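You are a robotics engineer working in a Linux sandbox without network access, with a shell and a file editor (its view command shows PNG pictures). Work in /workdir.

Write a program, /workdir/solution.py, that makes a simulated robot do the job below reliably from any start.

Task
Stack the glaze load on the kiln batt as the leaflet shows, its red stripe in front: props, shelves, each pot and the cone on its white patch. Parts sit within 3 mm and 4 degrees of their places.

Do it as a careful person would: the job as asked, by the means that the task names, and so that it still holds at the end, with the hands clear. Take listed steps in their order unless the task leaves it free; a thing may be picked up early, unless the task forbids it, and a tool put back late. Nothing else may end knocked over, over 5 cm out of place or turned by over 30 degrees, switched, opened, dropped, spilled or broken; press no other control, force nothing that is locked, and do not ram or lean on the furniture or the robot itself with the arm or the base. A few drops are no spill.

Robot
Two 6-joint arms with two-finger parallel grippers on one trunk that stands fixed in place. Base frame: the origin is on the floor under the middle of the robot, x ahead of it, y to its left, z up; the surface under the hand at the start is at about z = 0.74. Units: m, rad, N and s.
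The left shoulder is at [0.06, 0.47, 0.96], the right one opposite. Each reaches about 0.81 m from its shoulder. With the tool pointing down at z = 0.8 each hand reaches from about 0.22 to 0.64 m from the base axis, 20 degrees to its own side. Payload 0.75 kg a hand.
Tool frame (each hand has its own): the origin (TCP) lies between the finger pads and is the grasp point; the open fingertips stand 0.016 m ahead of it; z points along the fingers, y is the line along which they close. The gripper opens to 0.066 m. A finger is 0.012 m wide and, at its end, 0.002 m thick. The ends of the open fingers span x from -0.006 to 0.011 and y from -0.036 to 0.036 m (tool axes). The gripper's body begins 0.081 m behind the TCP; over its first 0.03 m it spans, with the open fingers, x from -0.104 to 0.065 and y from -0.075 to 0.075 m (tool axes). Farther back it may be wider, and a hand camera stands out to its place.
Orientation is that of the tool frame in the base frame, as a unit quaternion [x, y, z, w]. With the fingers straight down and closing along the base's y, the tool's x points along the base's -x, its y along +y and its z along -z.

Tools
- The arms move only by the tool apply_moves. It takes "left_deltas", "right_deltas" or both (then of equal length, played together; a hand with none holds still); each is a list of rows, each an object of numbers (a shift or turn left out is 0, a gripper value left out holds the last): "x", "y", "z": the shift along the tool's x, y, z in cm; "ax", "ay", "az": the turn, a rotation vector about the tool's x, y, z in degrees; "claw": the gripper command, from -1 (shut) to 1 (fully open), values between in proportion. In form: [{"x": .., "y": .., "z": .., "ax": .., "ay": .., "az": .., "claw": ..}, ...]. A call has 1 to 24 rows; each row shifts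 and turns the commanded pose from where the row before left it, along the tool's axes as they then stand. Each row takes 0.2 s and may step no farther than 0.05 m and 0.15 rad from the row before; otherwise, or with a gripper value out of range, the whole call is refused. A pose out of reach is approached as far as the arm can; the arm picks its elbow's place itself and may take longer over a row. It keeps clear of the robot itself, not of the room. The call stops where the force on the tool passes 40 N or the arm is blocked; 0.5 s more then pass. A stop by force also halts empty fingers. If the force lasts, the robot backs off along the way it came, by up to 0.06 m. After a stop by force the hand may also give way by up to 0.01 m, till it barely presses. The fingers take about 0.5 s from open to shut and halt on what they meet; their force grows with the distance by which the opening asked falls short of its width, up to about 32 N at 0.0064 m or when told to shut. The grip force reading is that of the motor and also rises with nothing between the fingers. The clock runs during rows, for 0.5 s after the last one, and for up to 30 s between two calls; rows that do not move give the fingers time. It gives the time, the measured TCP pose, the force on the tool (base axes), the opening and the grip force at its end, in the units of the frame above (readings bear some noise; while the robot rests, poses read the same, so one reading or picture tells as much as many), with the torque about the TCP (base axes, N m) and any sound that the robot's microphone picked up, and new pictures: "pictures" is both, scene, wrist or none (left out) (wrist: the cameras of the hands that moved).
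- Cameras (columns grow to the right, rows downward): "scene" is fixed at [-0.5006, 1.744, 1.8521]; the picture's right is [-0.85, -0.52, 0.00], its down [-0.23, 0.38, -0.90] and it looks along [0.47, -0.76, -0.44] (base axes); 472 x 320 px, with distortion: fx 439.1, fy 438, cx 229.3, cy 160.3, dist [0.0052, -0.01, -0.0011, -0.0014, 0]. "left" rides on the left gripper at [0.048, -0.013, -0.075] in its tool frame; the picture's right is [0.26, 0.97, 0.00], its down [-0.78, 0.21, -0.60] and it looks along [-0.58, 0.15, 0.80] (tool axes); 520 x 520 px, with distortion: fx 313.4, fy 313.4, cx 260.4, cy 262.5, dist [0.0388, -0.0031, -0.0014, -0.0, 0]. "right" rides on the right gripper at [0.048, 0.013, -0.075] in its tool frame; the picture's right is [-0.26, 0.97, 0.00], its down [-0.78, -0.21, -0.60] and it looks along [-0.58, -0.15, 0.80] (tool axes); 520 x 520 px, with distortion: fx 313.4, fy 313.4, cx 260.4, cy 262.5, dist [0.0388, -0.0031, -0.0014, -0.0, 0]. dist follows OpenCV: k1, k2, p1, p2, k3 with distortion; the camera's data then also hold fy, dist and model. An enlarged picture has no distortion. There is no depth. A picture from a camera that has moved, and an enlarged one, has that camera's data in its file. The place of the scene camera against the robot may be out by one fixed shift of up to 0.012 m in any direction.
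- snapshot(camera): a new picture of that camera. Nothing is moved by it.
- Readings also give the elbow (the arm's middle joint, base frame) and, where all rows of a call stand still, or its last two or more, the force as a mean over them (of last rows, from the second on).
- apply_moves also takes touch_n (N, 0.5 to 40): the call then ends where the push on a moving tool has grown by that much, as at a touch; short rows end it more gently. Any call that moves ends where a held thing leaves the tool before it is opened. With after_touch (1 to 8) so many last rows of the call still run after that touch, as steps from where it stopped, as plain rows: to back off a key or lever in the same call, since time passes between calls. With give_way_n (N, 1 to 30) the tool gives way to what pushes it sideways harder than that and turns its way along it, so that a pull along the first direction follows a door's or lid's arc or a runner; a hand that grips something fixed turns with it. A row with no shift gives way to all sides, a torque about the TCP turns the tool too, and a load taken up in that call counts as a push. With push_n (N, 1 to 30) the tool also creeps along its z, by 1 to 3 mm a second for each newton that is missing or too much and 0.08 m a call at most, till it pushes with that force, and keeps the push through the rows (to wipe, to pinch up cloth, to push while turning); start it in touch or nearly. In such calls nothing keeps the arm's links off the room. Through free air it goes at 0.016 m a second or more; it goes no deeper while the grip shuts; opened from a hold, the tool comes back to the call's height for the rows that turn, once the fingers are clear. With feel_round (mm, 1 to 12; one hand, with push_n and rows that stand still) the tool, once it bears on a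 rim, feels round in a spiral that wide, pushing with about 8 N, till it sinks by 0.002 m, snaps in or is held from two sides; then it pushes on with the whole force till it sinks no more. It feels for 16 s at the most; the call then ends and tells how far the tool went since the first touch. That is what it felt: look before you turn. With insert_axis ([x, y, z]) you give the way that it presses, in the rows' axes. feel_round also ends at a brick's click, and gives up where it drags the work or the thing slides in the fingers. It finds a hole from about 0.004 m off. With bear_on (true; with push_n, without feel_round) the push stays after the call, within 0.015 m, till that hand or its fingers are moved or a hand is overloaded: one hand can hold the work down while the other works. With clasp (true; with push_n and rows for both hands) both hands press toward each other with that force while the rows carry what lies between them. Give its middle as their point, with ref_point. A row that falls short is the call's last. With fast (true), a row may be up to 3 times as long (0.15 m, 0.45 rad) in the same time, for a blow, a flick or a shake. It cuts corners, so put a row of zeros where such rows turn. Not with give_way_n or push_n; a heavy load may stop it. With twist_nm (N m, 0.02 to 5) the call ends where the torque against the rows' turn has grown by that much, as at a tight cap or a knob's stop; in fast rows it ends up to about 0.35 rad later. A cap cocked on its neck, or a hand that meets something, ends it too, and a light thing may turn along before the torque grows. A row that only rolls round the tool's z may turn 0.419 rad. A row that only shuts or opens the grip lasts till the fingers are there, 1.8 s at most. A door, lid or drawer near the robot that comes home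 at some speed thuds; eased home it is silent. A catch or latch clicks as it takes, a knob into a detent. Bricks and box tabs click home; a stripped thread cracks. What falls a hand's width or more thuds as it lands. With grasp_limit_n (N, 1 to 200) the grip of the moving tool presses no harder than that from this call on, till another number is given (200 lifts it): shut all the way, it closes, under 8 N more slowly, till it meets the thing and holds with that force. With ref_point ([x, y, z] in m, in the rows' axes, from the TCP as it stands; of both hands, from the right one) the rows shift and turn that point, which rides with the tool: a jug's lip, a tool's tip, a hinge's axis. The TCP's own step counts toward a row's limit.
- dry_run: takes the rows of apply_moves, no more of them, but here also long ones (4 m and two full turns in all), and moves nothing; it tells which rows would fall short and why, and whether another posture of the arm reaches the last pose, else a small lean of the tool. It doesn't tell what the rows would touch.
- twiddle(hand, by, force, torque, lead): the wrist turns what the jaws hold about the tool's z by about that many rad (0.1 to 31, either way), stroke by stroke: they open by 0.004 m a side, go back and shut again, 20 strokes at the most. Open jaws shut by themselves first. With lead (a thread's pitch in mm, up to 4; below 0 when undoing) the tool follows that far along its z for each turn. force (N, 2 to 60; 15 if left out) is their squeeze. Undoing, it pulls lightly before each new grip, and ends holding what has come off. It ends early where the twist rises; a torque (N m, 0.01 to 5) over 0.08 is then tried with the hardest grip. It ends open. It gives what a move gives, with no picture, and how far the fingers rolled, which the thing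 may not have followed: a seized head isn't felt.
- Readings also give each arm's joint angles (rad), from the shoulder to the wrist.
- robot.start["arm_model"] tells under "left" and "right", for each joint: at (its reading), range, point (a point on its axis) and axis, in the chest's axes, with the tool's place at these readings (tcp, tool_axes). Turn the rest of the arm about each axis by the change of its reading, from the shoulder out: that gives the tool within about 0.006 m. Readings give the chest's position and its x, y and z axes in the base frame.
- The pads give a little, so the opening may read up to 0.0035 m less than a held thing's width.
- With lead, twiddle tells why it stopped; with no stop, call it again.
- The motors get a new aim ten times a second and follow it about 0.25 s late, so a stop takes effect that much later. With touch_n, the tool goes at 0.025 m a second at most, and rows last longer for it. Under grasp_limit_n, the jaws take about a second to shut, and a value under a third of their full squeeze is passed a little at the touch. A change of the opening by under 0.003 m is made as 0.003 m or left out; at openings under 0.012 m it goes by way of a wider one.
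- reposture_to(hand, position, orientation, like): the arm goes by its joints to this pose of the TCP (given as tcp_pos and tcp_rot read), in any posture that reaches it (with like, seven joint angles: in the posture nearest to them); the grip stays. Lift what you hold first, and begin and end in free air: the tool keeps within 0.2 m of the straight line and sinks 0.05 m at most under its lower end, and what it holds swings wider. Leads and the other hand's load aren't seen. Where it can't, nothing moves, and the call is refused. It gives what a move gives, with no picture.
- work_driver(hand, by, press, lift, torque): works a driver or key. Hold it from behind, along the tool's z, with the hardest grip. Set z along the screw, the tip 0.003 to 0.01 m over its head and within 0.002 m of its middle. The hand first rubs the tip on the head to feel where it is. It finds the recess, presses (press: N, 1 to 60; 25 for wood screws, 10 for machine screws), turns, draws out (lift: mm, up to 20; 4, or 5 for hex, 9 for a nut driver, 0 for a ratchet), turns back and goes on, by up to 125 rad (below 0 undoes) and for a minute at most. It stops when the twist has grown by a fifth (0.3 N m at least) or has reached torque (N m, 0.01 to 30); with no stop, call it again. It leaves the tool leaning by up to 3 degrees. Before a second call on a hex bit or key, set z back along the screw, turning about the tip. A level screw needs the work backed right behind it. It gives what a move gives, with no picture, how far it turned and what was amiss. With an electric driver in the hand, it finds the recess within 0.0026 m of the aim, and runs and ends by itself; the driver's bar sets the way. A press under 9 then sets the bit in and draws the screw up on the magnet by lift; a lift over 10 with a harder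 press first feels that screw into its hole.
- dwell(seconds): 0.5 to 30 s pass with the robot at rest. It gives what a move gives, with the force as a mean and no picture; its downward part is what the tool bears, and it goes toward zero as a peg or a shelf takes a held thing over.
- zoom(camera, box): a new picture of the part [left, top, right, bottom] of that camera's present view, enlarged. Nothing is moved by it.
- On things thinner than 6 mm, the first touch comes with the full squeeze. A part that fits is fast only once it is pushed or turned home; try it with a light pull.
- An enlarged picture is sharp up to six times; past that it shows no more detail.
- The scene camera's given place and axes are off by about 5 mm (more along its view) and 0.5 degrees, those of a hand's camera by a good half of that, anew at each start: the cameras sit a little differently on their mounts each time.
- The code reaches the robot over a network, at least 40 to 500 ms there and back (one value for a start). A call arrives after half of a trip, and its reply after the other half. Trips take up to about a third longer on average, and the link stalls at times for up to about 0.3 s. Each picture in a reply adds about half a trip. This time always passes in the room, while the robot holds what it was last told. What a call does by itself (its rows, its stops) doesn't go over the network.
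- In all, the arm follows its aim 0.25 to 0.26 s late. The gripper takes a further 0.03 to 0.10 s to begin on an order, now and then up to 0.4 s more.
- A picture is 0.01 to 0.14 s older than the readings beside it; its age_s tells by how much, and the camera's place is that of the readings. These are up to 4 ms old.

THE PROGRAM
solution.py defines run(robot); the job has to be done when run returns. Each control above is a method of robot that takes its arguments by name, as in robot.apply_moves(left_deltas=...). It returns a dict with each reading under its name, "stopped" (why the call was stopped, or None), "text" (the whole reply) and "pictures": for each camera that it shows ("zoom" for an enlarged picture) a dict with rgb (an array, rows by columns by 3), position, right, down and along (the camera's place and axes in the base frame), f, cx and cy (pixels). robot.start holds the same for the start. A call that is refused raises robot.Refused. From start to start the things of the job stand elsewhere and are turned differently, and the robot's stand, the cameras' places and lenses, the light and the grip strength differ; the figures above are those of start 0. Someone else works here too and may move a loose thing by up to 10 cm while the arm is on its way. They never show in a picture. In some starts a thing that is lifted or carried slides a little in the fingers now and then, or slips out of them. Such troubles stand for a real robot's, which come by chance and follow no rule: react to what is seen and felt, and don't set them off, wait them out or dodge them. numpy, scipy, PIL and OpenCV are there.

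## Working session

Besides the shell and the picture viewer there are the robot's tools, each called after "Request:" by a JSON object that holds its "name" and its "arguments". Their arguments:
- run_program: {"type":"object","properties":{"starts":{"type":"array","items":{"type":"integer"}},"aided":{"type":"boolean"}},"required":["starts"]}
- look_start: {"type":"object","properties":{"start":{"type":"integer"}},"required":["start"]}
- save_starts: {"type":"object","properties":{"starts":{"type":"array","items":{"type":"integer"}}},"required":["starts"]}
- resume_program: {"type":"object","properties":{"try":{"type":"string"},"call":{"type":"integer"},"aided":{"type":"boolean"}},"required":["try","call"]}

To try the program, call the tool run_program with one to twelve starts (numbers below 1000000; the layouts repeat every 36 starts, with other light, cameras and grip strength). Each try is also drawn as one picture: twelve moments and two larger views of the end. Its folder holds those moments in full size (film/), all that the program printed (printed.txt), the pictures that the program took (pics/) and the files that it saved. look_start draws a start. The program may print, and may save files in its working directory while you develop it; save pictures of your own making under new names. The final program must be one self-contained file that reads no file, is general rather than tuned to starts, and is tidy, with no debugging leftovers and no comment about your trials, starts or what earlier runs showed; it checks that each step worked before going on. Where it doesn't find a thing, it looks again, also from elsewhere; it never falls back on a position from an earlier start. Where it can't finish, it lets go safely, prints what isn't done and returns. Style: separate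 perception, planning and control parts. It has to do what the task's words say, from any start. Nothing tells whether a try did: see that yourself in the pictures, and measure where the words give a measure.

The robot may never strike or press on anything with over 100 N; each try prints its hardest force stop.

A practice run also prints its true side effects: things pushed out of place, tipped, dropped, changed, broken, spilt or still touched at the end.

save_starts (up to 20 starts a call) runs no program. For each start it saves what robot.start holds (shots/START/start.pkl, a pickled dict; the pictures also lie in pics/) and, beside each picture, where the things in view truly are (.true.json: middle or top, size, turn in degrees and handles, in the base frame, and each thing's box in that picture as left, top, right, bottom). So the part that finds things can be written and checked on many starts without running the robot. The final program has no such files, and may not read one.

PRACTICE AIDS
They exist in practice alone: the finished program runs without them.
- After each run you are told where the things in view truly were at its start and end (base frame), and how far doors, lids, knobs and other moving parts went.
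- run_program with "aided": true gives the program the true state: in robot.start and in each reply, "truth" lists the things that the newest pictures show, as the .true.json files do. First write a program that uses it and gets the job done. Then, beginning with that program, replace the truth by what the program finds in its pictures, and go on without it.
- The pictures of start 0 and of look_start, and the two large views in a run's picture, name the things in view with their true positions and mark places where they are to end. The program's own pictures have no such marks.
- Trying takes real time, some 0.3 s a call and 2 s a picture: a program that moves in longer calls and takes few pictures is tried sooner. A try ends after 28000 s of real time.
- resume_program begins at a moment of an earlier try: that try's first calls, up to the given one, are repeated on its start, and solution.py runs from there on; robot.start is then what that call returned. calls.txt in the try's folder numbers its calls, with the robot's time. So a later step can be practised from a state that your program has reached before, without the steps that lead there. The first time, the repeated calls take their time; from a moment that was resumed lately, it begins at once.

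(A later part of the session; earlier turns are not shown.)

Request:
{"name": "run_program", "arguments": {"starts": [7]}}

```text
start 7: the program ran to its end; ended at 80 s after 102 calls; force stops 0; side effects: none; picture: runs/005_start7/film.png
truly, at the start (base frame, m): kiln batt with a red stripe middle [0.505, 0.15, 0.763], turned -90.0 degrees; kiln prop middle [0.455, 0.48, 0.784], turned -90.0 degrees; kiln prop middle [0.473, 0.407, 0.784], turned -133.0 degrees; kiln prop middle [0.455, 0.36, 0.784], turned -90.0 degrees; kiln prop middle [0.47, 0.307, 0.784], turned 134.0 degrees; half shelf middle [0.625, 0.39, 0.757], turned -90.0 degrees; half shelf middle [0.535, 0.39, 0.757], turned -90.0 degrees; pink tea cup middle [0.426, -0.072, 0.774], turned 0.0 degrees; green tea cup middle [0.356, 0.007, 0.762], turned -107.0 degrees; blue bud vase middle [0.541, -0.217, 0.787], turned 99.0 degrees; yellow bud vase middle [0.375, -0.188, 0.775], turned 132.0 degrees; purple ink pot middle [0.528, -0.009, 0.769], turned -116.0 degrees; ink pot lid middle [0.545, -0.095, 0.765], turned -90.0 degrees; witness cone middle [0.46, -0.175, 0.781], turned -90.0 degrees; ware board middle [0.575, 0.15, 0.746], turned -90.0 degrees
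truly, at the end (base frame, m): kiln batt with a red stripe middle [0.505, 0.15, 0.763], turned -90.0 degrees; kiln prop middle [0.455, 0.48, 0.784], turned -90.0 degrees; kiln prop middle [0.473, 0.407, 0.784], turned -133.0 degrees; kiln prop middle [0.455, 0.36, 0.784], turned -90.0 degrees; kiln prop middle [0.47, 0.307, 0.784], turned 134.0 degrees; half shelf middle [0.625, 0.39, 0.757], turned -90.0 degrees; half shelf middle [0.535, 0.39, 0.757], turned -90.0 degrees; pink tea cup middle [0.426, -0.072, 0.774], turned 0.0 degrees; green tea cup middle [0.356, 0.007, 0.762], turned -107.0 degrees; blue bud vase middle [0.541, -0.217, 0.787], turned 99.0 degrees; yellow bud vase middle [0.375, -0.188, 0.775], turned 132.0 degrees; purple ink pot middle [0.528, -0.009, 0.769], turned -116.0 degrees; ink pot lid middle [0.545, -0.095, 0.765], turned -90.0 degrees; witness cone middle [0.46, -0.175, 0.781], turned -90.0 degrees; ware board middle [0.575, 0.15, 0.746], turned -90.0 degrees
t t 61.4 cmd [0.45  0.12  0.912] err [ -2.5   1.3 -15.4] [1.26 1.26 0.23] F [0.7, -0.8, -2.7] None
left t 62.1 cmd [0.45   0.12   0.9105] err [ -2.3   1.2 -13.5] [1.26 1.26 0.23] F [2.6, -2.9, -1.4] None
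left t 62.9 cmd [0.45  0.12  0.909] err [ -1.6   0.7 -11.8] [1.15 1.03 0.23] F [4.2, -2.8, -0.5] None
left t 63.6 cmd [0.45   0.12   0.9075] err [ -1.4   0.5 -10.1] [1.15 1.03 0.23] F [1.9, -1.5, -1.8] None
left t 64.4 cmd [0.45  0.12  0.906] err [-1.1  0.3 -8.5] [1.03 0.92 0.23] F [2.1, -1.7, -0.3] None
left t 65.2 cmd [0.45   0.12   0.9045] err [ 0.1 -0.5 -6.9] [0.8  0.57 0.23] F [3.8, -4.7, 0.5] None
left t 66.0 cmd [0.45  0.12  0.903] err [ 0.5 -0.8 -5.7] [0.57 0.46 0.23] F [5.0, -4.4, 1.0] None
left t 66.7 cmd [0.45   0.12   0.9015] err [ 0.3 -0.9 -4.1] [0.57 0.34 0.23] F [3.2, -2.9, 0.4] None
left t 67.5 cmd [0.45 0.12 0.9 ] err [ 0.4 -0.8 -4.7] [0.46 0.34 0.23] F [4.0, -2.5, 0.9] None
left t 68.3 cmd [0.45   0.12   0.8985] err [ 0.5 -0.8 -3.2] [0.46 0.34 0.23] F [2.7, -1.9, 0.4] None
left t 69.0 cmd [0.45  0.12  0.897] err [ 0.8 -1.1 -2. ] [0.46 0.23 0.23] F [2.9, -3.1, 0.9] None
left t 69.8 cmd [0.45   0.12   0.8955] err [ 0.3 -0.9 -1.5] [0.46 0.23 0.23] F [2.6, -1.7, 0.3] None
left t 70.6 cmd [0.45  0.12  0.894] err [ 0.6 -1.1 -1.4] [0.34 0.11 0.23] F [2.9, -2.7, 1.7] None
left t 71.3 cmd [0.45   0.12   0.8925] err [ 0.8 -1.2 -0.3] [0.34 0.11 0.23] F [2.5, -2.7, 0.7] None
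left t 72.1 cmd [0.45  0.12  0.891] err [ 1.  -1.2  0.7] [0.23 0.   0.23] F [1.7, -2.0, 0.5] None
left t 72.9 cmd [0.45   0.12   0.8895] err [ 0.3 -0.6  0.2] [0.34 0.11 0.23] F [1.2, -1.8, 0.8] None
left t 73.6 cmd [0.45  0.12  0.888] err [ 0.4 -0.7  1.3] [0.23 0.   0.23] F [3.0, -2.5, 1.7] None
left t 74.4 cmd [0.45   0.12   0.8895] err [ 0.4 -0.6 -0.3] [0.23 0.   0.23] F [1.1, -1.0, 1.2] None
left t 75.2 cmd [0.45  0.12  0.891] err [ 0.6 -0.8 -1.8] [0.23 0.   0.23] F [1.5, -1.3, 0.3] None
left t 75.9 cmd [0.45   0.12   0.8925] err [ 0.2 -0.4 -3.3] [0.34 0.11 0.23] F [0.3, -0.9, -0.6] None
left t 76.7 cmd [0.45  0.12  0.894] err [-0.4  0.3 -4.6] [0.46 0.34 0.23] F [-1.5, 1.6, -1.6] None
left t 77.5 cmd [0.45   0.12   0.8955] err [-0.9  0.7 -6. ] [0.57 0.46 0.23] F [-1.2, 1.1, -0.8] None
left t 78.2 cmd [0.45  0.12  0.897] err [-1.4  1.  -7.6] [0.69 0.46 0.23] F [-1.5, 1.8, -1.3] None
left t 79.0 cmd [0.45   0.12   0.8985] err [-0.9  0.8 -7.3] [0.69 0.46 0.23] F [-2.3, 1.6, -1.5] None
left t 79.8 cmd [0.45 0.12 0.9 ] err [-1.2  1.1 -8.6] [0.8  0.57 0.23] F [-0.6, 1.5, -1.3] None
```

```bash
cd /workdir; ls runs/; cat runs/*start7/printed.txt
```

```text
002_start1
004_start0
005_start7
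left t 0.8 cmd [0.3872 0.2712 1.0705] err [0. 0. 0.] [0. 0. 0.] F [1.2, -1.5, 1.1] None
t: 0.8
left_tcp_pos: [0.3872, 0.2712, 1.0705]
left_tcp_rot: [0.001, 1.0, 0.004, -0.006]
left_wrist_force: [1.2, -1.5, 1.1]
left_mean force: [1.3, -0.68, 0.98]
left_torque: [0.05, 0.11, -0.01]
left_gripper_width: 0.0659
left_grasp_force: 0.0
left_joint angles: [0.546, 0.089, 0.0, 1.426, -0.002, 1.642, 0.545]
left_elbow: [0.134, 0.4251, 1.2529]
right_tcp_pos: [0.3478, -0.0501, 0.9622]
right_tcp_rot: [-0.003, 1.0, -0.009, -0.005]
right_wrist_force: [-2.1, -3.4, -1.3]
right_mean force: [-1.92, -2.86, -1.34]
right_torque: [0.07, -0.05, -0.01]
right_gripper_width: 0.0659
right_grasp_force: 0.0
right_joint angles: [0.97, 0.578, 0.0, 1.049, 0.0, 1.534, 0.965]
right_elbow: [0.1809, -0.294, 1.1789]
left joints allow a turn about the tool's z of: [3.491, -2.443]
chest position: [0.0, -0.0, 0.96]
chest axes: [[1.0, 0.0, 0.0], [0.0, 1.0, 0.0], [0.0, 0.0, 1.0]]
left t 1.6 cmd [0.3872 0.2712 1.0705] err [ 0.   0.  -0.1] [0. 0. 0.] F [1.1, -1.2, 2.2] None
left t 3.7 cmd [0.45 0.12 0.9 ] err [-1.   2.7 -0.6] [0.34 0.34 0.11] F [-2.9, 3.3, 0.4] None
left t 4.4 cmd [0.45 0.12 0.9 ] err [ 0.3  1.8 -0.4] [0.11 0.   0.11] F [-1.0, 0.1, 0.3] None
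left t 5.2 cmd [0.45 0.12 0.9 ] err [ 0.3  1.8 -0.5] [0.11 0.   0.11] F [-1.4, 0.1, 1.1] None
left t 6.0 cmd [0.45 0.12 0.9 ] err [ 0.3  1.8 -0.6] [0.11 0.   0.11] F [-0.7, 0.9, 0.2] None
left t 6.7 cmd [0.4515 0.12   0.9   ] err [-1.   1.6 -0.4] [ 0.11 -0.11  0.11] F [-5.8, 4.3, -0.3] None
left t 7.5 cmd [0.453 0.12  0.9  ] err [-1.7  0.3  0.5] [ 0.   -0.11  0.11] F [-4.3, 3.5, -0.7] None
left t 8.3 cmd [0.4545 0.12   0.9   ] err [-0.7  0.1  0.5] [ 0.   -0.11  0.23] F [-5.7, 5.0, -0.7] None
left t 9.0 cmd [0.456 0.12  0.9  ] err [-1.8 -0.3  0.6] [ 0.   -0.11  0.23] F [-6.0, 3.8, -0.9] None
left t 9.8 cmd [0.4575 0.12   0.9   ] err [-1.2 -0.2  1.9] [ 0.   -0.23  0.23] F [-5.2, 4.0, -0.6] None
left t 10.6 cmd [0.459 0.12  0.9  ] err [-1.6 -0.4  0.8] [ 0.   -0.11  0.23] F [-5.7, 4.4, -0.6] None
left t 11.3 cmd [0.4605 0.12   0.9   ] err [-1.  -0.3  0.8] [ 0.   -0.11  0.11] F [-5.0, 3.8, -0.4] None
left t 12.1 cmd [0.462 0.12  0.9  ] err [-0.6 -0.2  0.6] [ 0.   -0.23  0.11] F [-5.0, 4.1, -0.9] None
left t 12.9 cmd [0.4605 0.12   0.9   ] err [1.3 0.1 0.6] [ 0.   -0.11  0.23] F [-2.4, 2.3, 0.2] None
left t 13.6 cmd [0.459 0.12  0.9  ] err [2.8 0.1 0.6] [ 0.   -0.11  0.23] F [2.3, -1.3, 1.4] None
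left t 14.4 cmd [0.4575 0.12   0.9   ] err [ 2.5  1.7 -3.1] [0.34 0.23 0.23] F [4.2, -3.4, 0.1] None
left t 15.2 cmd [0.456 0.12  0.9  ] err [ 2.3  2.1 -5.6] [0.46 0.46 0.11] F [4.2, -4.0, 0.3] None
left t 15.9 cmd [0.4545 0.12   0.9   ] err [ 1.6  1.8 -7.4] [0.69 0.57 0.23] F [4.6, -4.3, -0.3] None
left t 16.7 cmd [0.453 0.12  0.9  ] err [ 1.5  1.5 -9. ] [0.8  0.8  0.23] F [6.0, -6.0, 0.3] None
left t 17.5 cmd [0.4515 0.12   0.9   ] err [  1.2   1.8 -11.3] [0.92 0.92 0.23] F [6.7, -6.0, -0.4] None
left t 18.2 cmd [0.45 0.12 0.9 ] err [  1.7   2.1 -11.3] [1.03 1.03 0.23] F [6.8, -5.8, -0.5] None
left t 19.0 cmd [0.4485 0.12   0.9   ] err [  1.5   1.7 -11.2] [1.03 1.03 0.23] F [5.9, -5.6, 0.1] None
left t 19.8 cmd [0.447 0.12  0.9  ] err [  1.2   1.6 -10.8] [1.03 0.92 0.23] F [6.6, -6.4, -0.9] None
left t 20.5 cmd [0.4455 0.12   0.9   ] err [  2.2   1.2 -11. ] [0.92 0.92 0.23] F [6.8, -5.6, -1.5] None
left t 21.3 cmd [0.444 0.12  0.9  ] err [  1.6   0.9 -10.9] [1.03 0.92 0.23] F [5.9, -4.8, -0.6] None
left t 22.1 cmd [0.4425 0.12   0.9   ] err [  2.3   1.5 -10.7] [1.03 0.92 0.23] F [5.8, -5.0, -0.8] None
left t 22.9 cmd [0.441 0.12  0.9  ] err [  1.5   1.  -11. ] [1.03 0.92 0.23] F [6.5, -4.4, -1.0] None
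left t 23.6 cmd [0.4395 0.12   0.9   ] err [  2.    1.2 -10.5] [1.03 0.92 0.11] F [5.8, -5.5, -0.9] None
left t 24.4 cmd [0.438 0.12  0.9  ] err [  1.    1.2 -10.9] [1.03 0.92 0.11] F [6.3, -6.0, -0.6] None
left t 25.1 cmd [0.4395 0.12   0.9   ] err [ -0.5   1.2 -10.8] [1.03 0.92 0.11] F [4.6, -5.7, -0.4] None
left t 25.9 cmd [0.441 0.12  0.9  ] err [ -2.    1.2 -10.7] [1.03 0.92 0.11] F [1.2, -1.2, -1.7] None
left t 26.7 cmd [0.4425 0.12   0.9   ] err [-2.3  0.  -8.1] [0.8  0.69 0.11] F [-2.0, 1.8, -2.6] None
left t 27.5 cmd [0.444 0.12  0.9  ] err [-1.8 -1.6 -4.3] [0.46 0.34 0.11] F [-3.6, 2.3, -1.8] None
left t 28.2 cmd [0.4455 0.12   0.9   ] err [-1.7 -0.5 -2.8] [0.34 0.34 0.23] F [-3.3, 3.7, -0.6] None
left t 29.0 cmd [0.447 0.12  0.9  ] err [-1.5 -1.3 -0.5] [0.23 0.   0.11] F [-4.2, 3.7, -0.9] None
left t 29.8 cmd [0.4485 0.12   0.9   ] err [-1.8 -1.6  0.5] [0.11 0.   0.23] F [-4.4, 4.8, -1.4] None
left t 30.5 cmd [0.45 0.12 0.9 ] err [-1.1 -0.8  0.5] [0.11 0.   0.23] F [-5.7, 3.7, -0.6] None
left t 31.3 cmd [0.45   0.1215 0.9   ] err [-0.8 -2.1  0.5] [0.11 0.   0.23] F [-0.4, 1.0, 1.1] None
left t 32.1 cmd [0.45  0.123 0.9  ] err [ 0.3 -2.3  0.4] [0.23 0.   0.23] F [-0.7, 0.7, 0.1] None
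left t 32.8 cmd [0.45   0.1245 0.9   ] err [ 0.2 -2.  -2.1] [0.34 0.23 0.23] F [1.2, -3.2, 2.0] None
left t 33.6 cmd [0.45  0.126 0.9  ] err [-0.3 -1.2 -4.9] [0.57 0.46 0.23] F [4.4, -3.9, 0.0] None
left t 34.4 cmd [0.45   0.1275 0.9   ] err [ 0.1 -2.  -5.4] [0.57 0.46 0.23] F [4.1, -3.5, 0.5] None
left t 35.1 cmd [0.45  0.129 0.9  ] err [-0.8 -0.8 -9.1] [0.8  0.69 0.23] F [4.9, -4.8, -0.6] None
left t 35.9 cmd [0.45   0.1305 0.9   ] err [ 0.1 -0.6 -9.7] [0.92 0.8  0.23] F [5.1, -5.3, -0.9] None
left t 36.7 cmd [0.45  0.132 0.9  ] err [ -0.5  -1.  -10.6] [1.03 0.92 0.11] F [5.5, -4.5, 0.1] None
left t 37.4 cmd [0.45   0.1305 0.9   ] err [ -0.6   0.8 -10.5] [1.03 0.92 0.11] F [2.5, -3.3, -1.1] None
left t 38.2 cmd [0.45  0.129 0.9  ] err [ -0.4   2.1 -10.1] [0.92 0.92 0.11] F [-2.0, 0.8, -2.1] None
left t 39.0 cmd [0.45   0.1275 0.9   ] err [ 0.7  2.3 -7.8] [0.69 0.57 0.11] F [-1.4, 1.5, -2.0] None
left t 39.7 cmd [0.45  0.126 0.9  ] err [ 1.2  1.8 -4.6] [0.46 0.34 0.11] F [-3.9, 2.3, -1.3] None
left t 40.5 cmd [0.45   0.1245 0.9   ] err [ 1.4  3.  -4.2] [0.46 0.34 0.23] F [-2.9, 3.5, -1.2] None
left t 41.3 cmd [0.45  0.123 0.9  ] err [ 1.2  3.  -2.4] [0.46 0.23 0.23] F [-4.6, 3.6, -1.0] None
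left t 42.1 cmd [0.45   0.1215 0.9   ] err [1.9 2.1 0.9] [0.11 0.   0.23] F [-4.7, 4.3, -1.3] None
left t 42.9 cmd [0.45 0.12 0.9 ] err [1.1 1.9 1.2] [0.23 0.   0.23] F [-5.3, 4.6, -1.0] None
left t 43.7 cmd [0.45   0.1185 0.9   ] err [1.1 2.4 0.1] [0.23 0.   0.23] F [-5.4, 5.0, -0.4] None
left t 44.4 cmd [0.45  0.117 0.9  ] err [0.6 2.4 0.1] [0.23 0.   0.23] F [-4.4, 4.3, -0.6] None
left t 45.2 cmd [0.45   0.1155 0.9   ] err [0.7 2.4 0.6] [0.23 0.   0.23] F [-5.2, 5.6, -0.2] None
left t 46.0 cmd [0.45  0.114 0.9  ] err [ 0.7  2.9 -0.2] [0.23 0.   0.23] F [-4.9, 4.0, 0.5] None
left t 46.7 cmd [0.45   0.1125 0.9   ] err [1.1 2.6 0.2] [ 0.11 -0.11  0.23] F [-5.3, 4.6, -0.6] None
left t 47.5 cmd [0.45  0.111 0.9  ] err [1.5 2.2 0.2] [0.23 0.   0.11] F [-5.9, 5.4, -0.4] None
left t 48.3 cmd [0.45   0.1095 0.9   ] err [0.7 1.6 0.6] [0.11 0.   0.11] F [-4.5, 5.1, -0.2] None
left t 49.0 cmd [0.45  0.108 0.9  ] err [0.8 2.  0.4] [0.11 0.   0.11] F [-5.3, 5.3, -1.8] None
left t 49.8 cmd [0.45   0.1095 0.9   ] err [0.7 0.3 0.4] [0.11 0.   0.11] F [-2.0, 3.0, 0.1] None
left t 50.6 cmd [0.45  0.111 0.9  ] err [ 0.7 -1.2  0.3] [0.23 0.   0.11] F [1.0, -1.5, 1.0] None
left t 51.3 cmd [0.45   0.1125 0.9   ] err [ 0.1 -2.2 -1. ] [0.34 0.11 0.11] F [2.9, -2.1, 0.6] None
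left t 52.1 cmd [0.45  0.114 0.9  ] err [-0.3 -2.4 -2.7] [0.46 0.23 0.11] F [2.9, -2.9, 1.5] None
left t 52.9 cmd [0.45   0.1155 0.9   ] err [-0.4 -1.5 -5.4] [0.57 0.46 0.11] F [3.9, -4.1, 0.6] None
left t 53.6 cmd [0.45  0.117 0.9  ] err [-0.2 -2.5 -5.9] [0.57 0.46 0.11] F [4.3, -3.9, 1.0] None
left t 54.4 cmd [0.45   0.1185 0.9   ] err [ -1.6  -1.5 -10.6] [1.03 0.8  0.23] F [6.3, -5.2, 0.0] None
left t 55.2 cmd [0.45 0.12 0.9 ] err [ -1.2  -1.2 -11.5] [1.15 1.03 0.23] F [5.9, -5.6, -0.8] None
left t 56.0 cmd [0.45   0.12   0.9015] err [ -1.1  -1.1 -11.8] [1.03 0.92 0.23] F [5.8, -5.2, -1.3] None
left t 56.7 cmd [0.45  0.12  0.903] err [ -1.3  -0.8 -13.1] [1.03 0.92 0.23] F [3.3, -3.7, -1.9] None
left t 57.5 cmd [0.45   0.12   0.9045] err [ -1.6  -0.5 -12.7] [1.03 0.92 0.23] F [4.0, -3.7, -1.2] None
left t 58.3 cmd [0.45  0.12  0.906] err [ -2.5   0.2 -13.8] [1.15 1.15 0.23] F [-0.8, 1.2, -2.4] None
left t 59.0 cmd [0.45   0.12   0.9075] err [ -1.8   0.8 -14.2] [1.15 1.15 0.23] F [0.5, 0.4, -2.5] None
left t 59.8 cmd [0.45  0.12  0.909] err [ -2.1   1.  -15.1] [1.26 1.26 0.23] F [0.0, -0.8, -2.8] None
left t 60.6 cmd [0.45   0.12   0.9105] err [ -2.2   1.2 -15. ] [1.26 1.26 0.23] F [0.9, -1.2, -2.7] None
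left t 61.4 cmd [0.45  0.12  0.912] err [ -2.5   1.3 -15.4] [1.26 1.26 0.23] F [0.7, -0.8, -2.7] None
left t 62.1 cmd [0.45   0.12   0.9105] err [ -2.3   1.2 -13.5] [1.26 1.26 0.23] F [2.6, -2.9, -1.4] None
left t 62.9 cmd [0.45  0.12  0.909] err [ -1.6   0.7 -11.8] [1.15 1.03 0.23] F [4.2, -2.8, -0.5] None
left t 63.6 cmd [0.45   0.12   0.9075] err [ -1.4   0.5 -10.1] [1.15 1.03 0.23] F [1.9, -1.5, -1.8] None
left t 64.4 cmd [0.45  0.12  0.906] err [-1.1  0.3 -8.5] [1.03 0.92 0.23] F [2.1, -1.7, -0.3] None
left t 65.2 cmd [0.45   0.12   0.9045] err [ 0.1 -0.5 -6.9] [0.8  0.57 0.23] F [3.8, -4.7, 0.5] None
left t 66.0 cmd [0.45  0.12  0.903] err [ 0.5 -0.8 -5.7] [0.57 0.46 0.23] F [5.0, -4.4, 1.0] None
left t 66.7 cmd [0.45   0.12   0.9015] err [ 0.3 -0.9 -4.1] [0.57 0.34 0.23] F [3.2, -2.9, 0.4] None
left t 67.5 cmd [0.45 0.12 0.9 ] err [ 0.4 -0.8 -4.7] [0.46 0.34 0.23] F [4.0, -2.5, 0.9] None
left t 68.3 cmd [0.45   0.12   0.8985] err [ 0.5 -0.8 -3.2] [0.46 0.34 0.23] F [2.7, -1.9, 0.4] None
left t 69.0 cmd [0.45  0.12  0.897] err [ 0.8 -1.1 -2. ] [0.46 0.23 0.23] F [2.9, -3.1, 0.9] None
left t 69.8 cmd [0.45   0.12   0.8955] err [ 0.3 -0.9 -1.5] [0.46 0.23 0.23] F [2.6, -1.7, 0.3] None
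left t 70.6 cmd [0.45  0.12  0.894] err [ 0.6 -1.1 -1.4] [0.34 0.11 0.23] F [2.9, -2.7, 1.7] None
left t 71.3 cmd [0.45   0.12   0.8925] err [ 0.8 -1.2 -0.3] [0.34 0.11 0.23] F [2.5, -2.7, 0.7] None
left t 72.1 cmd [0.45  0.12  0.891] err [ 1.  -1.2  0.7] [0.23 0.   0.23] F [1.7, -2.0, 0.5] None
left t 72.9 cmd [0.45   0.12   0.8895] err [ 0.3 -0.6  0.2] [0.34 0.11 0.23] F [1.2, -1.8, 0.8] None
left t 73.6 cmd [0.45  0.12  0.888] err [ 0.4 -0.7  1.3] [0.23 0.   0.23] F [3.0, -2.5, 1.7] None
left t 74.4 cmd [0.45   0.12   0.8895] err [ 0.4 -0.6 -0.3] [0.23 0.   0.23] F [1.1, -1.0, 1.2] None
left t 75.2 cmd [0.45  0.12  0.891] err [ 0.6 -0.8 -1.8] [0.23 0.   0.23] F [1.5, -1.3, 0.3] None
left t 75.9 cmd [0.45   0.12   0.8925] err [ 0.2 -0.4 -3.3] [0.34 0.11 0.23] F [0.3, -0.9, -0.6] None
left t 76.7 cmd [0.45  0.12  0.894] err [-0.4  0.3 -4.6] [0.46 0.34 0.23] F [-1.5, 1.6, -1.6] None
left t 77.5 cmd [0.45   0.12   0.8955] err [-0.9  0.7 -6. ] [0.57 0.46 0.23] F [-1.2, 1.1, -0.8] None
left t 78.2 cmd [0.45  0.12  0.897] err [-1.4  1.  -7.6] [0.69 0.46 0.23] F [-1.5, 1.8, -1.3] None
left t 79.0 cmd [0.45   0.12   0.8985] err [-0.9  0.8 -7.3] [0.69 0.46 0.23] F [-2.3, 1.6, -1.5] None
left t 79.8 cmd [0.45 0.12 0.9 ] err [-1.2  1.1 -8.6] [0.8  0.57 0.23] F [-0.6, 1.5, -1.3] None
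```

```bash
cd /workdir; pip list 2>/dev/null | grep -v -i "^pip" | tr -s ' ' | tr '\n' ';'; cat > tmp/kin.py <<'E'
import numpy as np
from scipy.spatial.transform import Rotation as Rot
J=[0,1,3,4,5,6]
class Kin:
    def __init__(s,m,chest=(0,0,0.96)):
        s.q0=np.array(m['at'])[J]; s.pt=np.array(m['point'])[J]+chest; s.ax=np.array(m['axis'])[J]; s.ax/=np.linalg.norm(s.ax,axis=1)[:,None]
        s.p=np.array(m['tcp'])+chest; s.R=Rot.from_matrix(np.array(m['tool_axes']).T).as_matrix()
    def fk(s,q,jac=False):
        R=np.eye(3); t=np.zeros(3); A=[];P=[]
        for i in range(6):
            a=R@s.ax[i]; p=R@s.pt[i]+t; A.append(a);P.append(p)
            Q=Rot.from_rotvec(a*(q[i]-s.q0[i])).as_matrix()
            R=Q@R; t=Q@(t-p)+p
        p=R@s.p+t; R=R@s.R
        if not jac: return p,R
        return p,R,np.array([np.r_[np.cross(a,p-c),a] for a,c in zip(A,P)]).T
    def ik(s,p,R,q):
        q=np.array(q,float)
        for i in range(40):
            a,B,Jm=s.fk(q,True)
            e=np.r_[p-a,Rot.from_matrix(R@B.T).as_rotvec()]
            d=np.linalg.solve(Jm.T@Jm+1e-7*np.eye(6),Jm.T@e); q+=d*min(1,0.4/max(1e-9,abs(d).max()))
            if abs(e).max()<1e-7: break
        return q
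E
python3 - <<'E'
import sys; sys.path.insert(0,'tmp')
from kin import *
import pickle
m=pickle.load(open('shots/7/start.pkl','rb'))['arm_model']['left']
print(m['tool_axes'])
K=Kin(m)
L=pickle.load(open('runs/005_start7/log.pkl','rb'))
qc=[];qm=[];E=[]
for h,p,Q,r,_ in L:
    q=np.array(r['left_joint angles'])[J]
    E.append((K.fk(q)[0]-r['left_tcp_pos'])*1000)
    qc.append(K.ik(p,Rot.from_quat(Q).as_matrix(),q)); qm.append(K.ik(np.array(r['left_tcp_pos']),Rot.from_quat(r['left_tcp_rot']).as_matrix(),q))
print(np.mean(E,0),np.std(E,0))
qc=np.degrees(qc)[2:];qm=np.degrees(qm)[2:]
import cv2
im=np.full((900,1300,3),255,np.uint8)
for j in range(6):
    y0=75+150*j
    cv2.line(im,(0,y0),(1300,y0),(200,200,200))
    for a,c in((qc,(255,0,0)),(qm,(0,0,255))):
        pts=np.c_[np.arange(len(a))*13,y0-(a[:,j]-qc[0,j])*25].astype(np.int32); cv2.polylines(im,[pts],False,c)
        for p in pts: cv2.circle(im,tuple(map(int,p)),2,c)
    print(j,(qm-qc)[:,j].min().round(2),(qm-qc)[:,j].max().round(2))
cv2.imwrite('tmp/a.png',im)
E
```

```text
[[-0.9999, 0.0016, 0.0121], [0.0017, 1.0, 0.009], [-0.012, 0.009, -0.9999]]
[0.03725909 0.07939184 0.01464015] [0.24467735 0.28207938 0.32397122]
0 -0.32 0.32
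1 -0.43 1.79
2 -1.08 0.8
3 -0.22 -0.02
4 -0.41 0.72
5 -0.2 0.6
```

View /workdir/tmp/a.png

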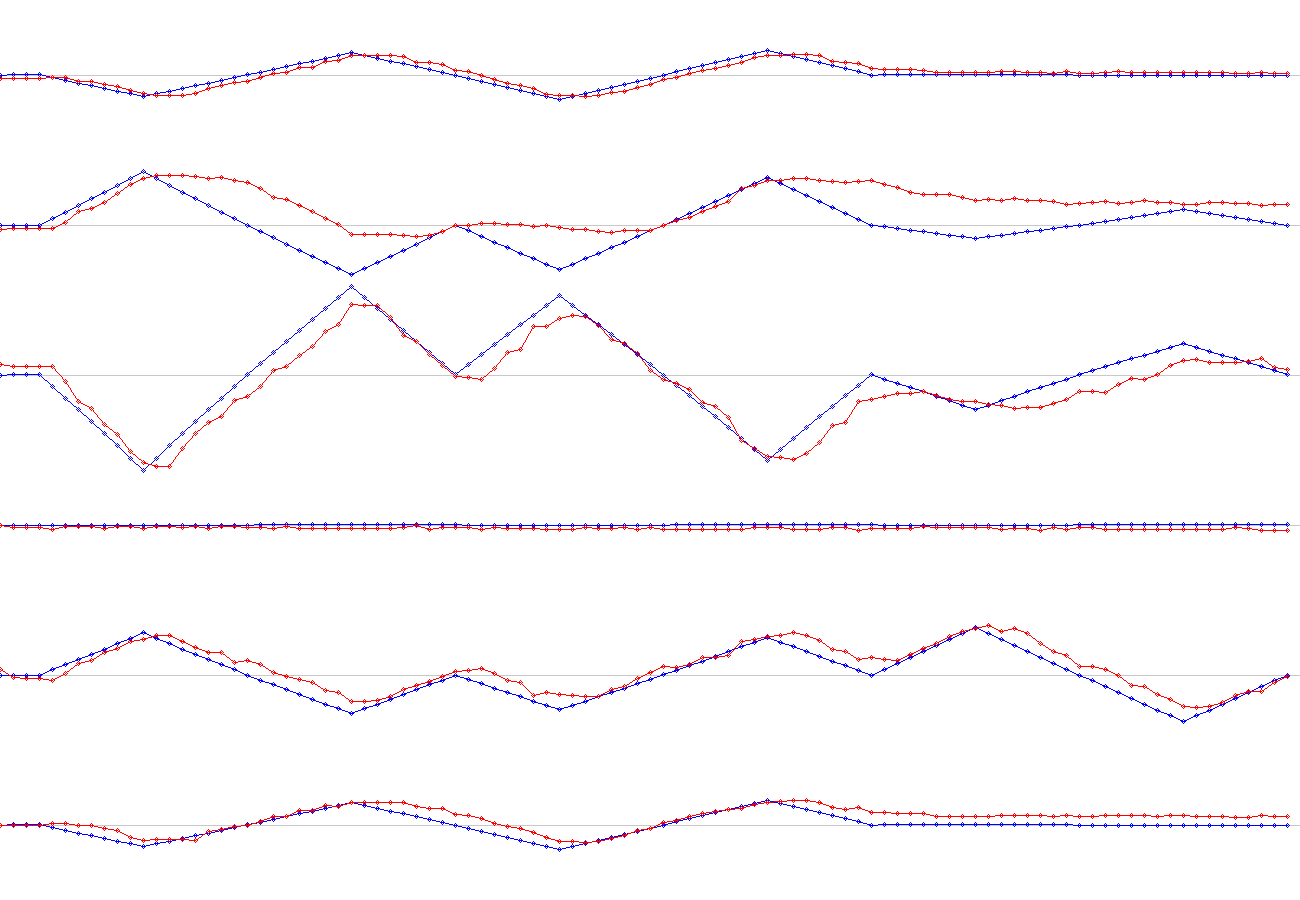

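```bash
cd /workdir
cat > tmp/base_exp.py <<'E'
import numpy as np, pickle
from scipy.spatial.transform import Rotation as Rot
DOWN=Rot.from_quat([0,1,0,0])
LOG=[]
def E(s,*a): return Rot.from_euler(s,a if len(a)>1 else a[0],degrees=True)
CAM={'left':(np.array([0.048,-0.013,-0.075]),np.array([-0.58,0.15,0.80])),'right':(np.array([0.048,0.013,-0.075]),np.array([-0.58,-0.15,0.80]))}
class X:
    def __init__(s,robot):
        s.robot=robot; st=robot.start; s.last=st
        s.cmd={h:[np.array(st[h+'_tcp_pos']),Rot.from_quat(st[h+'_tcp_rot'])] for h in('left','right')}
    def move(s,h,p,R,pics='none',claw=None,still=0,tag='',step=0.035,**kw):
        p0,R0=s.cmd[h]; p=np.array(p,float)
        rv=(R0.inv()*R).as_rotvec()
        n=int(max(1,np.ceil(np.linalg.norm(p-p0)/step),np.ceil(np.linalg.norm(rv)/0.13)))
        rows=[]
        for i in range(n):
            Ri=R0*Rot.from_rotvec(rv*i/n)
            d=Ri.inv().apply((p-p0)/n)*100; a=np.degrees(rv/n)
            rows.append(dict(x=d[0],y=d[1],z=d[2],ax=a[0],ay=a[1],az=a[2]))
            if claw is not None: rows[-1]['claw']=claw
        rows+=[{}]*still
        while rows:
            r=s.robot.apply_moves(**{h+'_deltas':rows[:24]},pictures=pics if len(rows)<=24 else 'none',**kw); rows=rows[24:]
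        s.cmd[h]=[p,R]; s.last=r
        e=(np.array(r[h+'_tcp_pos'])-p)*1000
        if r['stopped'] or abs(e).max()>25: print(h,tag,'t',r['t'],'cmd',p.round(4),'err',e.round(1),r['stopped'])
        LOG.append((h,tag,p,R.as_quat(),r))
        return r
    def aim(s,h,tgt,dist,R,**kw):
        c,a=CAM[h]
        return s.move(h,np.array(tgt)-R.apply(c+a/np.linalg.norm(a)*dist),R,**kw)
    def zoom(s,h,box,tag=''):
        r=s.robot.zoom(camera=h,box=[int(b) for b in box]); LOG.append((h,tag,None,None,dict(s.last,pictures=r['pictures']))); return r
    def save(s): pickle.dump(LOG,open('log.pkl','wb'))
E
cat tmp/base_exp.py > solution.py; cat >> solution.py <<'E'
def run(robot):
    x=X(robot); rng=np.random.default_rng(0)
    B=np.array([0.505,0.15,0.763])
    x.move('right',[0.35,-0.3,1.0],DOWN)
    for h,sg in(('left',1),('right',-1)):
        for yaw in (0,-30,-60,-90,-130,-40,30,60):
            for k in range(4):
                R=E('z',yaw*sg)*E('yx',[5,30,-15,15][k],rng.uniform(-12,12))*DOWN
                x.aim(h,B+np.r_[rng.uniform(-.015,.015,2),0],[0.26,0.24,0.3,0.33][k],R,pics='wrist',still=2,tag='batt')
        x.move(h,[0.35,0.4*sg,1.0],DOWN)
    x.save()
E
```

```text
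(no output)
```

Request:
{"name": "run_program", "arguments": {"starts": [7]}}

```text
start 7: the program ran to its end; ended at 146 s after 67 calls; force stops 0; side effects: none; picture: runs/006_start7/film.png
truly, at the start (base frame, m): kiln batt with a red stripe middle [0.505, 0.15, 0.763], turned -90.0 degrees; kiln prop middle [0.455, 0.48, 0.784], turned -90.0 degrees; kiln prop middle [0.473, 0.407, 0.784], turned -133.0 degrees; kiln prop middle [0.455, 0.36, 0.784], turned -90.0 degrees; kiln prop middle [0.47, 0.307, 0.784], turned 134.0 degrees; half shelf middle [0.625, 0.39, 0.757], turned -90.0 degrees; half shelf middle [0.535, 0.39, 0.757], turned -90.0 degrees; pink tea cup middle [0.426, -0.072, 0.774], turned 0.0 degrees; green tea cup middle [0.356, 0.007, 0.762], turned -107.0 degrees; blue bud vase middle [0.541, -0.217, 0.787], turned 99.0 degrees; yellow bud vase middle [0.375, -0.188, 0.775], turned 132.0 degrees; purple ink pot middle [0.528, -0.009, 0.769], turned -116.0 degrees; ink pot lid middle [0.545, -0.095, 0.765], turned -90.0 degrees; witness cone middle [0.46, -0.175, 0.781], turned -90.0 degrees; ware board middle [0.575, 0.15, 0.746], turned -90.0 degrees
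truly, at the end (base frame, m): kiln batt with a red stripe middle [0.505, 0.15, 0.763], turned -90.0 degrees; kiln prop middle [0.455, 0.48, 0.784], turned -90.0 degrees; kiln prop middle [0.473, 0.407, 0.784], turned -133.0 degrees; kiln prop middle [0.455, 0.36, 0.784], turned -90.0 degrees; kiln prop middle [0.47, 0.307, 0.784], turned 134.0 degrees; half shelf middle [0.625, 0.39, 0.757], turned -90.0 degrees; half shelf middle [0.535, 0.39, 0.757], turned -90.0 degrees; pink tea cup middle [0.426, -0.072, 0.774], turned 0.0 degrees; green tea cup middle [0.356, 0.007, 0.762], turned -107.0 degrees; blue bud vase middle [0.541, -0.217, 0.787], turned 99.0 degrees; yellow bud vase middle [0.375, -0.188, 0.775], turned 132.0 degrees; purple ink pot middle [0.528, -0.009, 0.769], turned -116.0 degrees; ware board middle [0.575, 0.15, 0.746], turned -90.0 degrees
9.3   53. ] None
right batt t 77.0 cmd [0.4839 0.145  0.9118] err [ -62.9 -201.3   41.6] None
right batt t 79.6 cmd [0.3532 0.1588 0.8929] err [ -54.8 -202.2   -1. ] None
right batt t 81.7 cmd [0.4136 0.1959 0.9834] err [ -78.3 -192.8   19.5] None
right batt t 83.7 cmd [0.4069 0.1536 0.897 ] err [ -57.6 -201.4   10.2] None
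right batt t 84.7 cmd [0.4681 0.1698 0.9027] err [ -90.8 -211.1   25. ] None
right batt t 87.2 cmd [0.3538 0.0963 0.8926] err [ -68.5 -213.5  -32.3] None
right batt t 89.2 cmd [0.3998 0.1577 0.9726] err [-114.7 -217.1  -13.5] None
right batt t 91.2 cmd [0.427  0.1029 0.9026] err [ -83.5 -210.8   -3.1] None
right batt t 93.2 cmd [0.4709 0.1341 0.9106] err [ -94.5 -209.4   23.5] None
right batt t 95.6 cmd [0.4049 0.0018 0.8934] err [ -69.5 -209.6  -10.3] None
right batt t 97.6 cmd [0.4144 0.1019 0.9787] err [-118.2 -219.2   -9.5] None
right batt t 99.6 cmd [0.4993 0.0528 0.9068] err [ -93.1 -211.    34.7] None
right batt t 101.4 cmd [0.4862 0.1333 0.9091] err [ -96.3 -209.3   31.1] None
right batt t 103.8 cmd [ 0.4939 -0.013   0.8937] err [ -78.4 -206.6   25.5] None
right batt t 105.8 cmd [0.4876 0.0497 0.9841] err [-123.9 -214.9   21. ] None
right batt t 108.0 cmd [0.5516 0.0464 0.9034] err [ -95.  -204.    62.1] None
right batt t 109.8 cmd [0.5133 0.1423 0.9118] err [-101.6 -206.6   41.7] None
right batt t 112.2 cmd [ 0.5629 -0.0255  0.8807] err [ -78.  -202.5   55.6] None
right batt t 114.2 cmd [0.5387 0.073  0.9847] err [-132.8 -212.4   43.6] None
right batt t 117.8 cmd [0.4246 0.1021 0.9069] err [ -85.2 -211.1   -3.3] None
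right batt t 119.8 cmd [0.4538 0.1727 0.9033] err [ -90.5 -211.2   18.3] None
right batt t 122.2 cmd [0.3723 0.0775 0.8897] err [ -69.6 -212.   -21.8] None
right batt t 124.2 cmd [0.3947 0.1446 0.9792] err [-116.  -218.8  -16. ] None
right batt t 127.2 cmd [0.4282 0.1935 0.9069] err [ -93.1 -211.    12.3] None
right batt t 129.0 cmd [0.4779 0.144  0.9116] err [ -98.1 -212.3   19.6] None
right batt t 131.4 cmd [0.3776 0.2473 0.8933] err [ -85.7 -215.4  -11.1] None
right batt t 133.4 cmd [0.4371 0.197  0.9858] err [-130.4 -216.1   -5.6] None
right batt t 135.4 cmd [0.4558 0.2202 0.9069] err [ -96.5 -214.1   20.2] None
right batt t 137.2 cmd [0.512  0.164  0.9113] err [-100.5 -209.2   30.8] None
right batt t 139.1 cmd [0.4676 0.3131 0.8883] err [ -89.7 -242.5   36.9] None
right batt t 141.2 cmd [0.4764 0.2431 0.9839] err [-111.  -263.1    9.2] None
right  t 145.6 cmd [ 0.35 -0.4   1.  ] err [ -20.1 -249.3 -153.8] None
```

```bash
cd /workdir; python3 - <<'E'
import pickle,numpy as np,cv2,glob
from PIL import Image
L=pickle.load(open(sorted(glob.glob('runs/*/log.pkl'))[-1],'rb'))
ims=[cv2.resize(r['pictures'][h]['rgb'][::-1,::-1],(240,240),interpolation=cv2.INTER_AREA) for h,tag,p,Q,r in L if tag=='batt']
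Image.fromarray(np.vstack([np.hstack(ims[i*8:i*8+8]) for i in range(0,8,2)])).save('/workdir/tmp/a.png')
E
```

```text
(no output)
```

View /workdir/tmp/a.png

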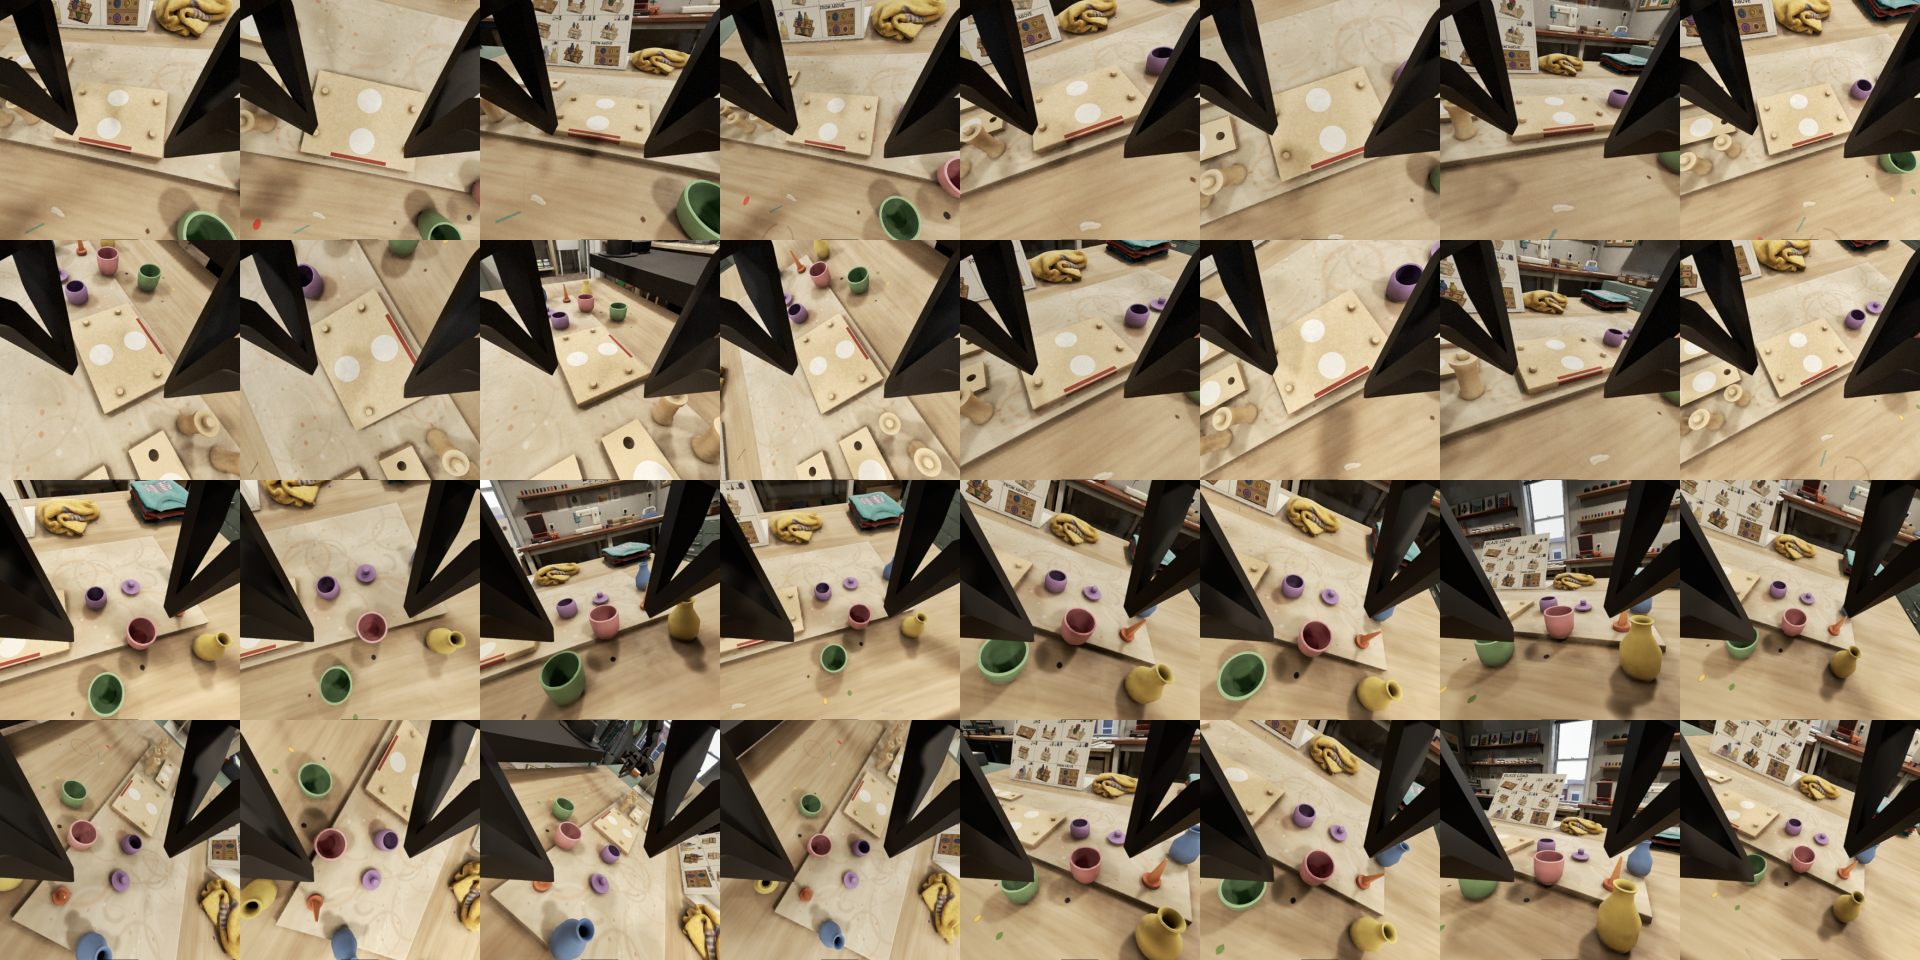

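```bash
cd /workdir; head -5 runs/006_start7/printed.txt; python3 - <<'E'
import pickle,numpy as np,cv2,glob
L=pickle.load(open(sorted(glob.glob('runs/*/log.pkl'))[-1],'rb'))
for i in (0,1,32,33,34,35):
    h,tag,p,Q,r=L[i]; print(i,h,p.round(3),r['left_tcp_pos'],r['right_tcp_pos'],r['right_joint angles'],[k for k in r if 'left' not in k and 'right' not in k])
print(L[34][4]['text'][-900:])
E
```

```text
left batt t 12.7 cmd [0.3889 0.1618 0.8991] err [-10.7   4.8 -32.5] None
left batt t 17.0 cmd [0.3495 0.1997 0.8921] err [-14.5   7.2 -37.6] None
left batt t 19.0 cmd [0.4317 0.1978 0.9859] err [-32.    7.9 -23.8] None
left batt t 21.0 cmd [0.4276 0.2272 0.9032] err [-20.    5.8 -28.2] None
left batt t 25.2 cmd [0.3831 0.2606 0.8869] err [-13.4   4.8 -33.8] None
0 right [ 0.35 -0.3   1.  ] [0.3872, 0.2712, 1.0704] [0.3505, -0.2984, 0.9984] [0.531, -0.049, 0.0, 1.836, 0.007, 1.358, 0.532] ['stopped', 'text', 't', 'chest position', 'chest axes', 'pictures']
1 left [0.407 0.102 0.903] [0.4086, 0.1026, 0.9042] [0.3497, -0.2987, 0.9981] [0.531, -0.049, 0.0, 1.838, 0.007, 1.358, 0.531] ['stopped', 'text', 't', 'chest position', 'chest axes', 'pictures']
32 left [0.535 0.051 0.975] [0.5449, 0.1861, 0.9246] [0.3482, -0.2998, 1.0005] [0.529, -0.061, 0.0, 1.843, 0.01, 1.36, 0.529] ['stopped', 'text', 't', 'chest position', 'chest axes', 'pictures']
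33 left [0.35 0.4  1.  ] [0.3379, 0.5024, 0.8216] [0.3482, -0.2998, 1.0006] [0.529, -0.061, 0.0, 1.843, 0.01, 1.36, 0.529] ['stopped', 'text', 't', 'chest position', 'chest axes', 'pictures']
34 right [0.428 0.208 0.899] [0.3378, 0.5025, 0.8217] [0.3938, -0.0211, 0.9522] [0.934, 1.028, 0.0, 0.25, -0.007, 1.943, 0.934] ['stopped', 'text', 't', 'chest position', 'chest axes', 'pictures']
35 right [0.484 0.145 0.912] [0.3377, 0.5025, 0.8218] [0.421, -0.0563, 0.9534] [0.773, 1.028, 0.0, 0.265, 0.246, 1.986, 0.831] ['stopped', 'text', 't', 'chest position', 'chest axes', 'pictures']
tcp_pos: [0.3378, 0.5025, 0.8217]
left_tcp_rot: [-0.023, 0.972, -0.227, -0.053]
left_wrist_force: [1.7, 1.3, -2.7]
left_torque: [-0.06, 0.07, -0.03]
left_gripper_width: 0.0659
left_grasp_force: 0.0
left_joint angles: [-0.387, 0.258, 0.0, 2.215, 0.464, 0.998, -0.66]
left_elbow: [0.184, 0.5208, 1.2349]
right_tcp_pos: [0.3938, -0.0211, 0.9522]
right_tcp_rot: [0.001, 0.999, -0.033, -0.02]
right_wrist_force: [1.0, 0.8, 1.1]
right_torque: [-0.06, 0.02, 0.0]
right_gripper_width: 0.0659
right_grasp_force: 0.1
right_joint angles: [0.934, 1.028, 0.0, 0.25, -0.007, 1.943, 0.934]
right_elbow: [0.231, -0.239, 1.0642]
right hand out of reach, approached as far as the arm can: row 9 (row 9: the arm is stretched; short by 0.028 m and 0.017 rad)
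right joints allow a turn about the tool's z of: [2.094, -3.84]
chest position: [0.0, -0.0, 0.96]
chest axes: [[1.0, 0.0, 0.0], [0.0, 1.0, 0.0], [0.0, 0.0, 1.0]]
```

```bash
cd /workdir
cat tmp/base_exp.py > solution.py; cat >> solution.py <<'E'
def run(robot):
    x=X(robot)
    SH={'left':np.array([.06,.47,.96]),'right':np.array([.06,-.47,.96])}
    def look(h,tgt,el,dist,size,tag,dyaw=0):
        tgt=np.array(tgt); d=tgt-SH[h]; yaw=np.degrees(np.arctan2(d[1],d[0]))+dyaw
        R=E('z',yaw)*E('y',-(54-el))*DOWN
        c,a=CAM[h]; p=tgt-R.apply(c+a/np.linalg.norm(a)*dist)
        w=np.linalg.norm(p-R.apply([0,0,.2])-SH[h])
        if w>0.595 or p[2]<0.85: print('skip',tag,w,p); return
        r=x.move(h,p,R,pics='wrist',still=2,tag='view'+tag)
        pc=r['pictures'][h]; v=tgt-pc['position']; u=np.array([v@pc['right'],v@pc['down']])/(v@pc['along'])*313.4+260
        hw=max(44,size/2/dist*313)+18
        x.zoom(h,[u[0]-hw,u[1]-hw,u[0]+hw,u[1]+hw],tag='z'+tag)
    T={t['name']:t['centre'] for t in robot.start['truth']}
    x.move('right',[0.35,-0.3,1.0],DOWN)
    look('left',[.505,.15,.765],85,.33,.22,'batt')
    look('left',[.47,.225,.77],35,.24,.04,'peg')
    look('left',[.535,.39,.76],85,.3,.2,'shelf')
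    look('left',[.455,.48,.785],28,.25,.07,'prop')
    look('left',[.455,.48,.80],80,.2,.04,'proptop')
    look('left',[.535,.465,.76],60,.22,.05,'hole')
    x.move('left',[.4,.35,1.0],DOWN)
    for n,el in(('pink tea cup',28),('blue bud vase',28),('yellow bud vase',28),('purple ink pot',30),('ink pot lid',28),('witness cone',28),('witness cone',80),('purple ink pot',70)):
        look('right',T[n],el,.26 if el<40 else .24,.07,n)
    # hands look at each other
    x.move('right',[0.36,-0.22,0.96],E('z',90)*E('y',-45)*DOWN)
    x.move('left',[0.36,0.12,0.92],DOWN)
    x.move('right',[0.36,-0.22,0.96],E('z',90)*E('y',-45)*DOWN,pics='both',tag='viewg')
    x.move('left',[0.36,0.12,0.92],E('z',-90)*DOWN,claw=-1)
    x.move('right',[0.36,-0.22,0.96],E('z',90)*E('y',-45)*DOWN,pics='both',tag='viewg',still=2)
    x.save()
E
```

```text
(no output)
```

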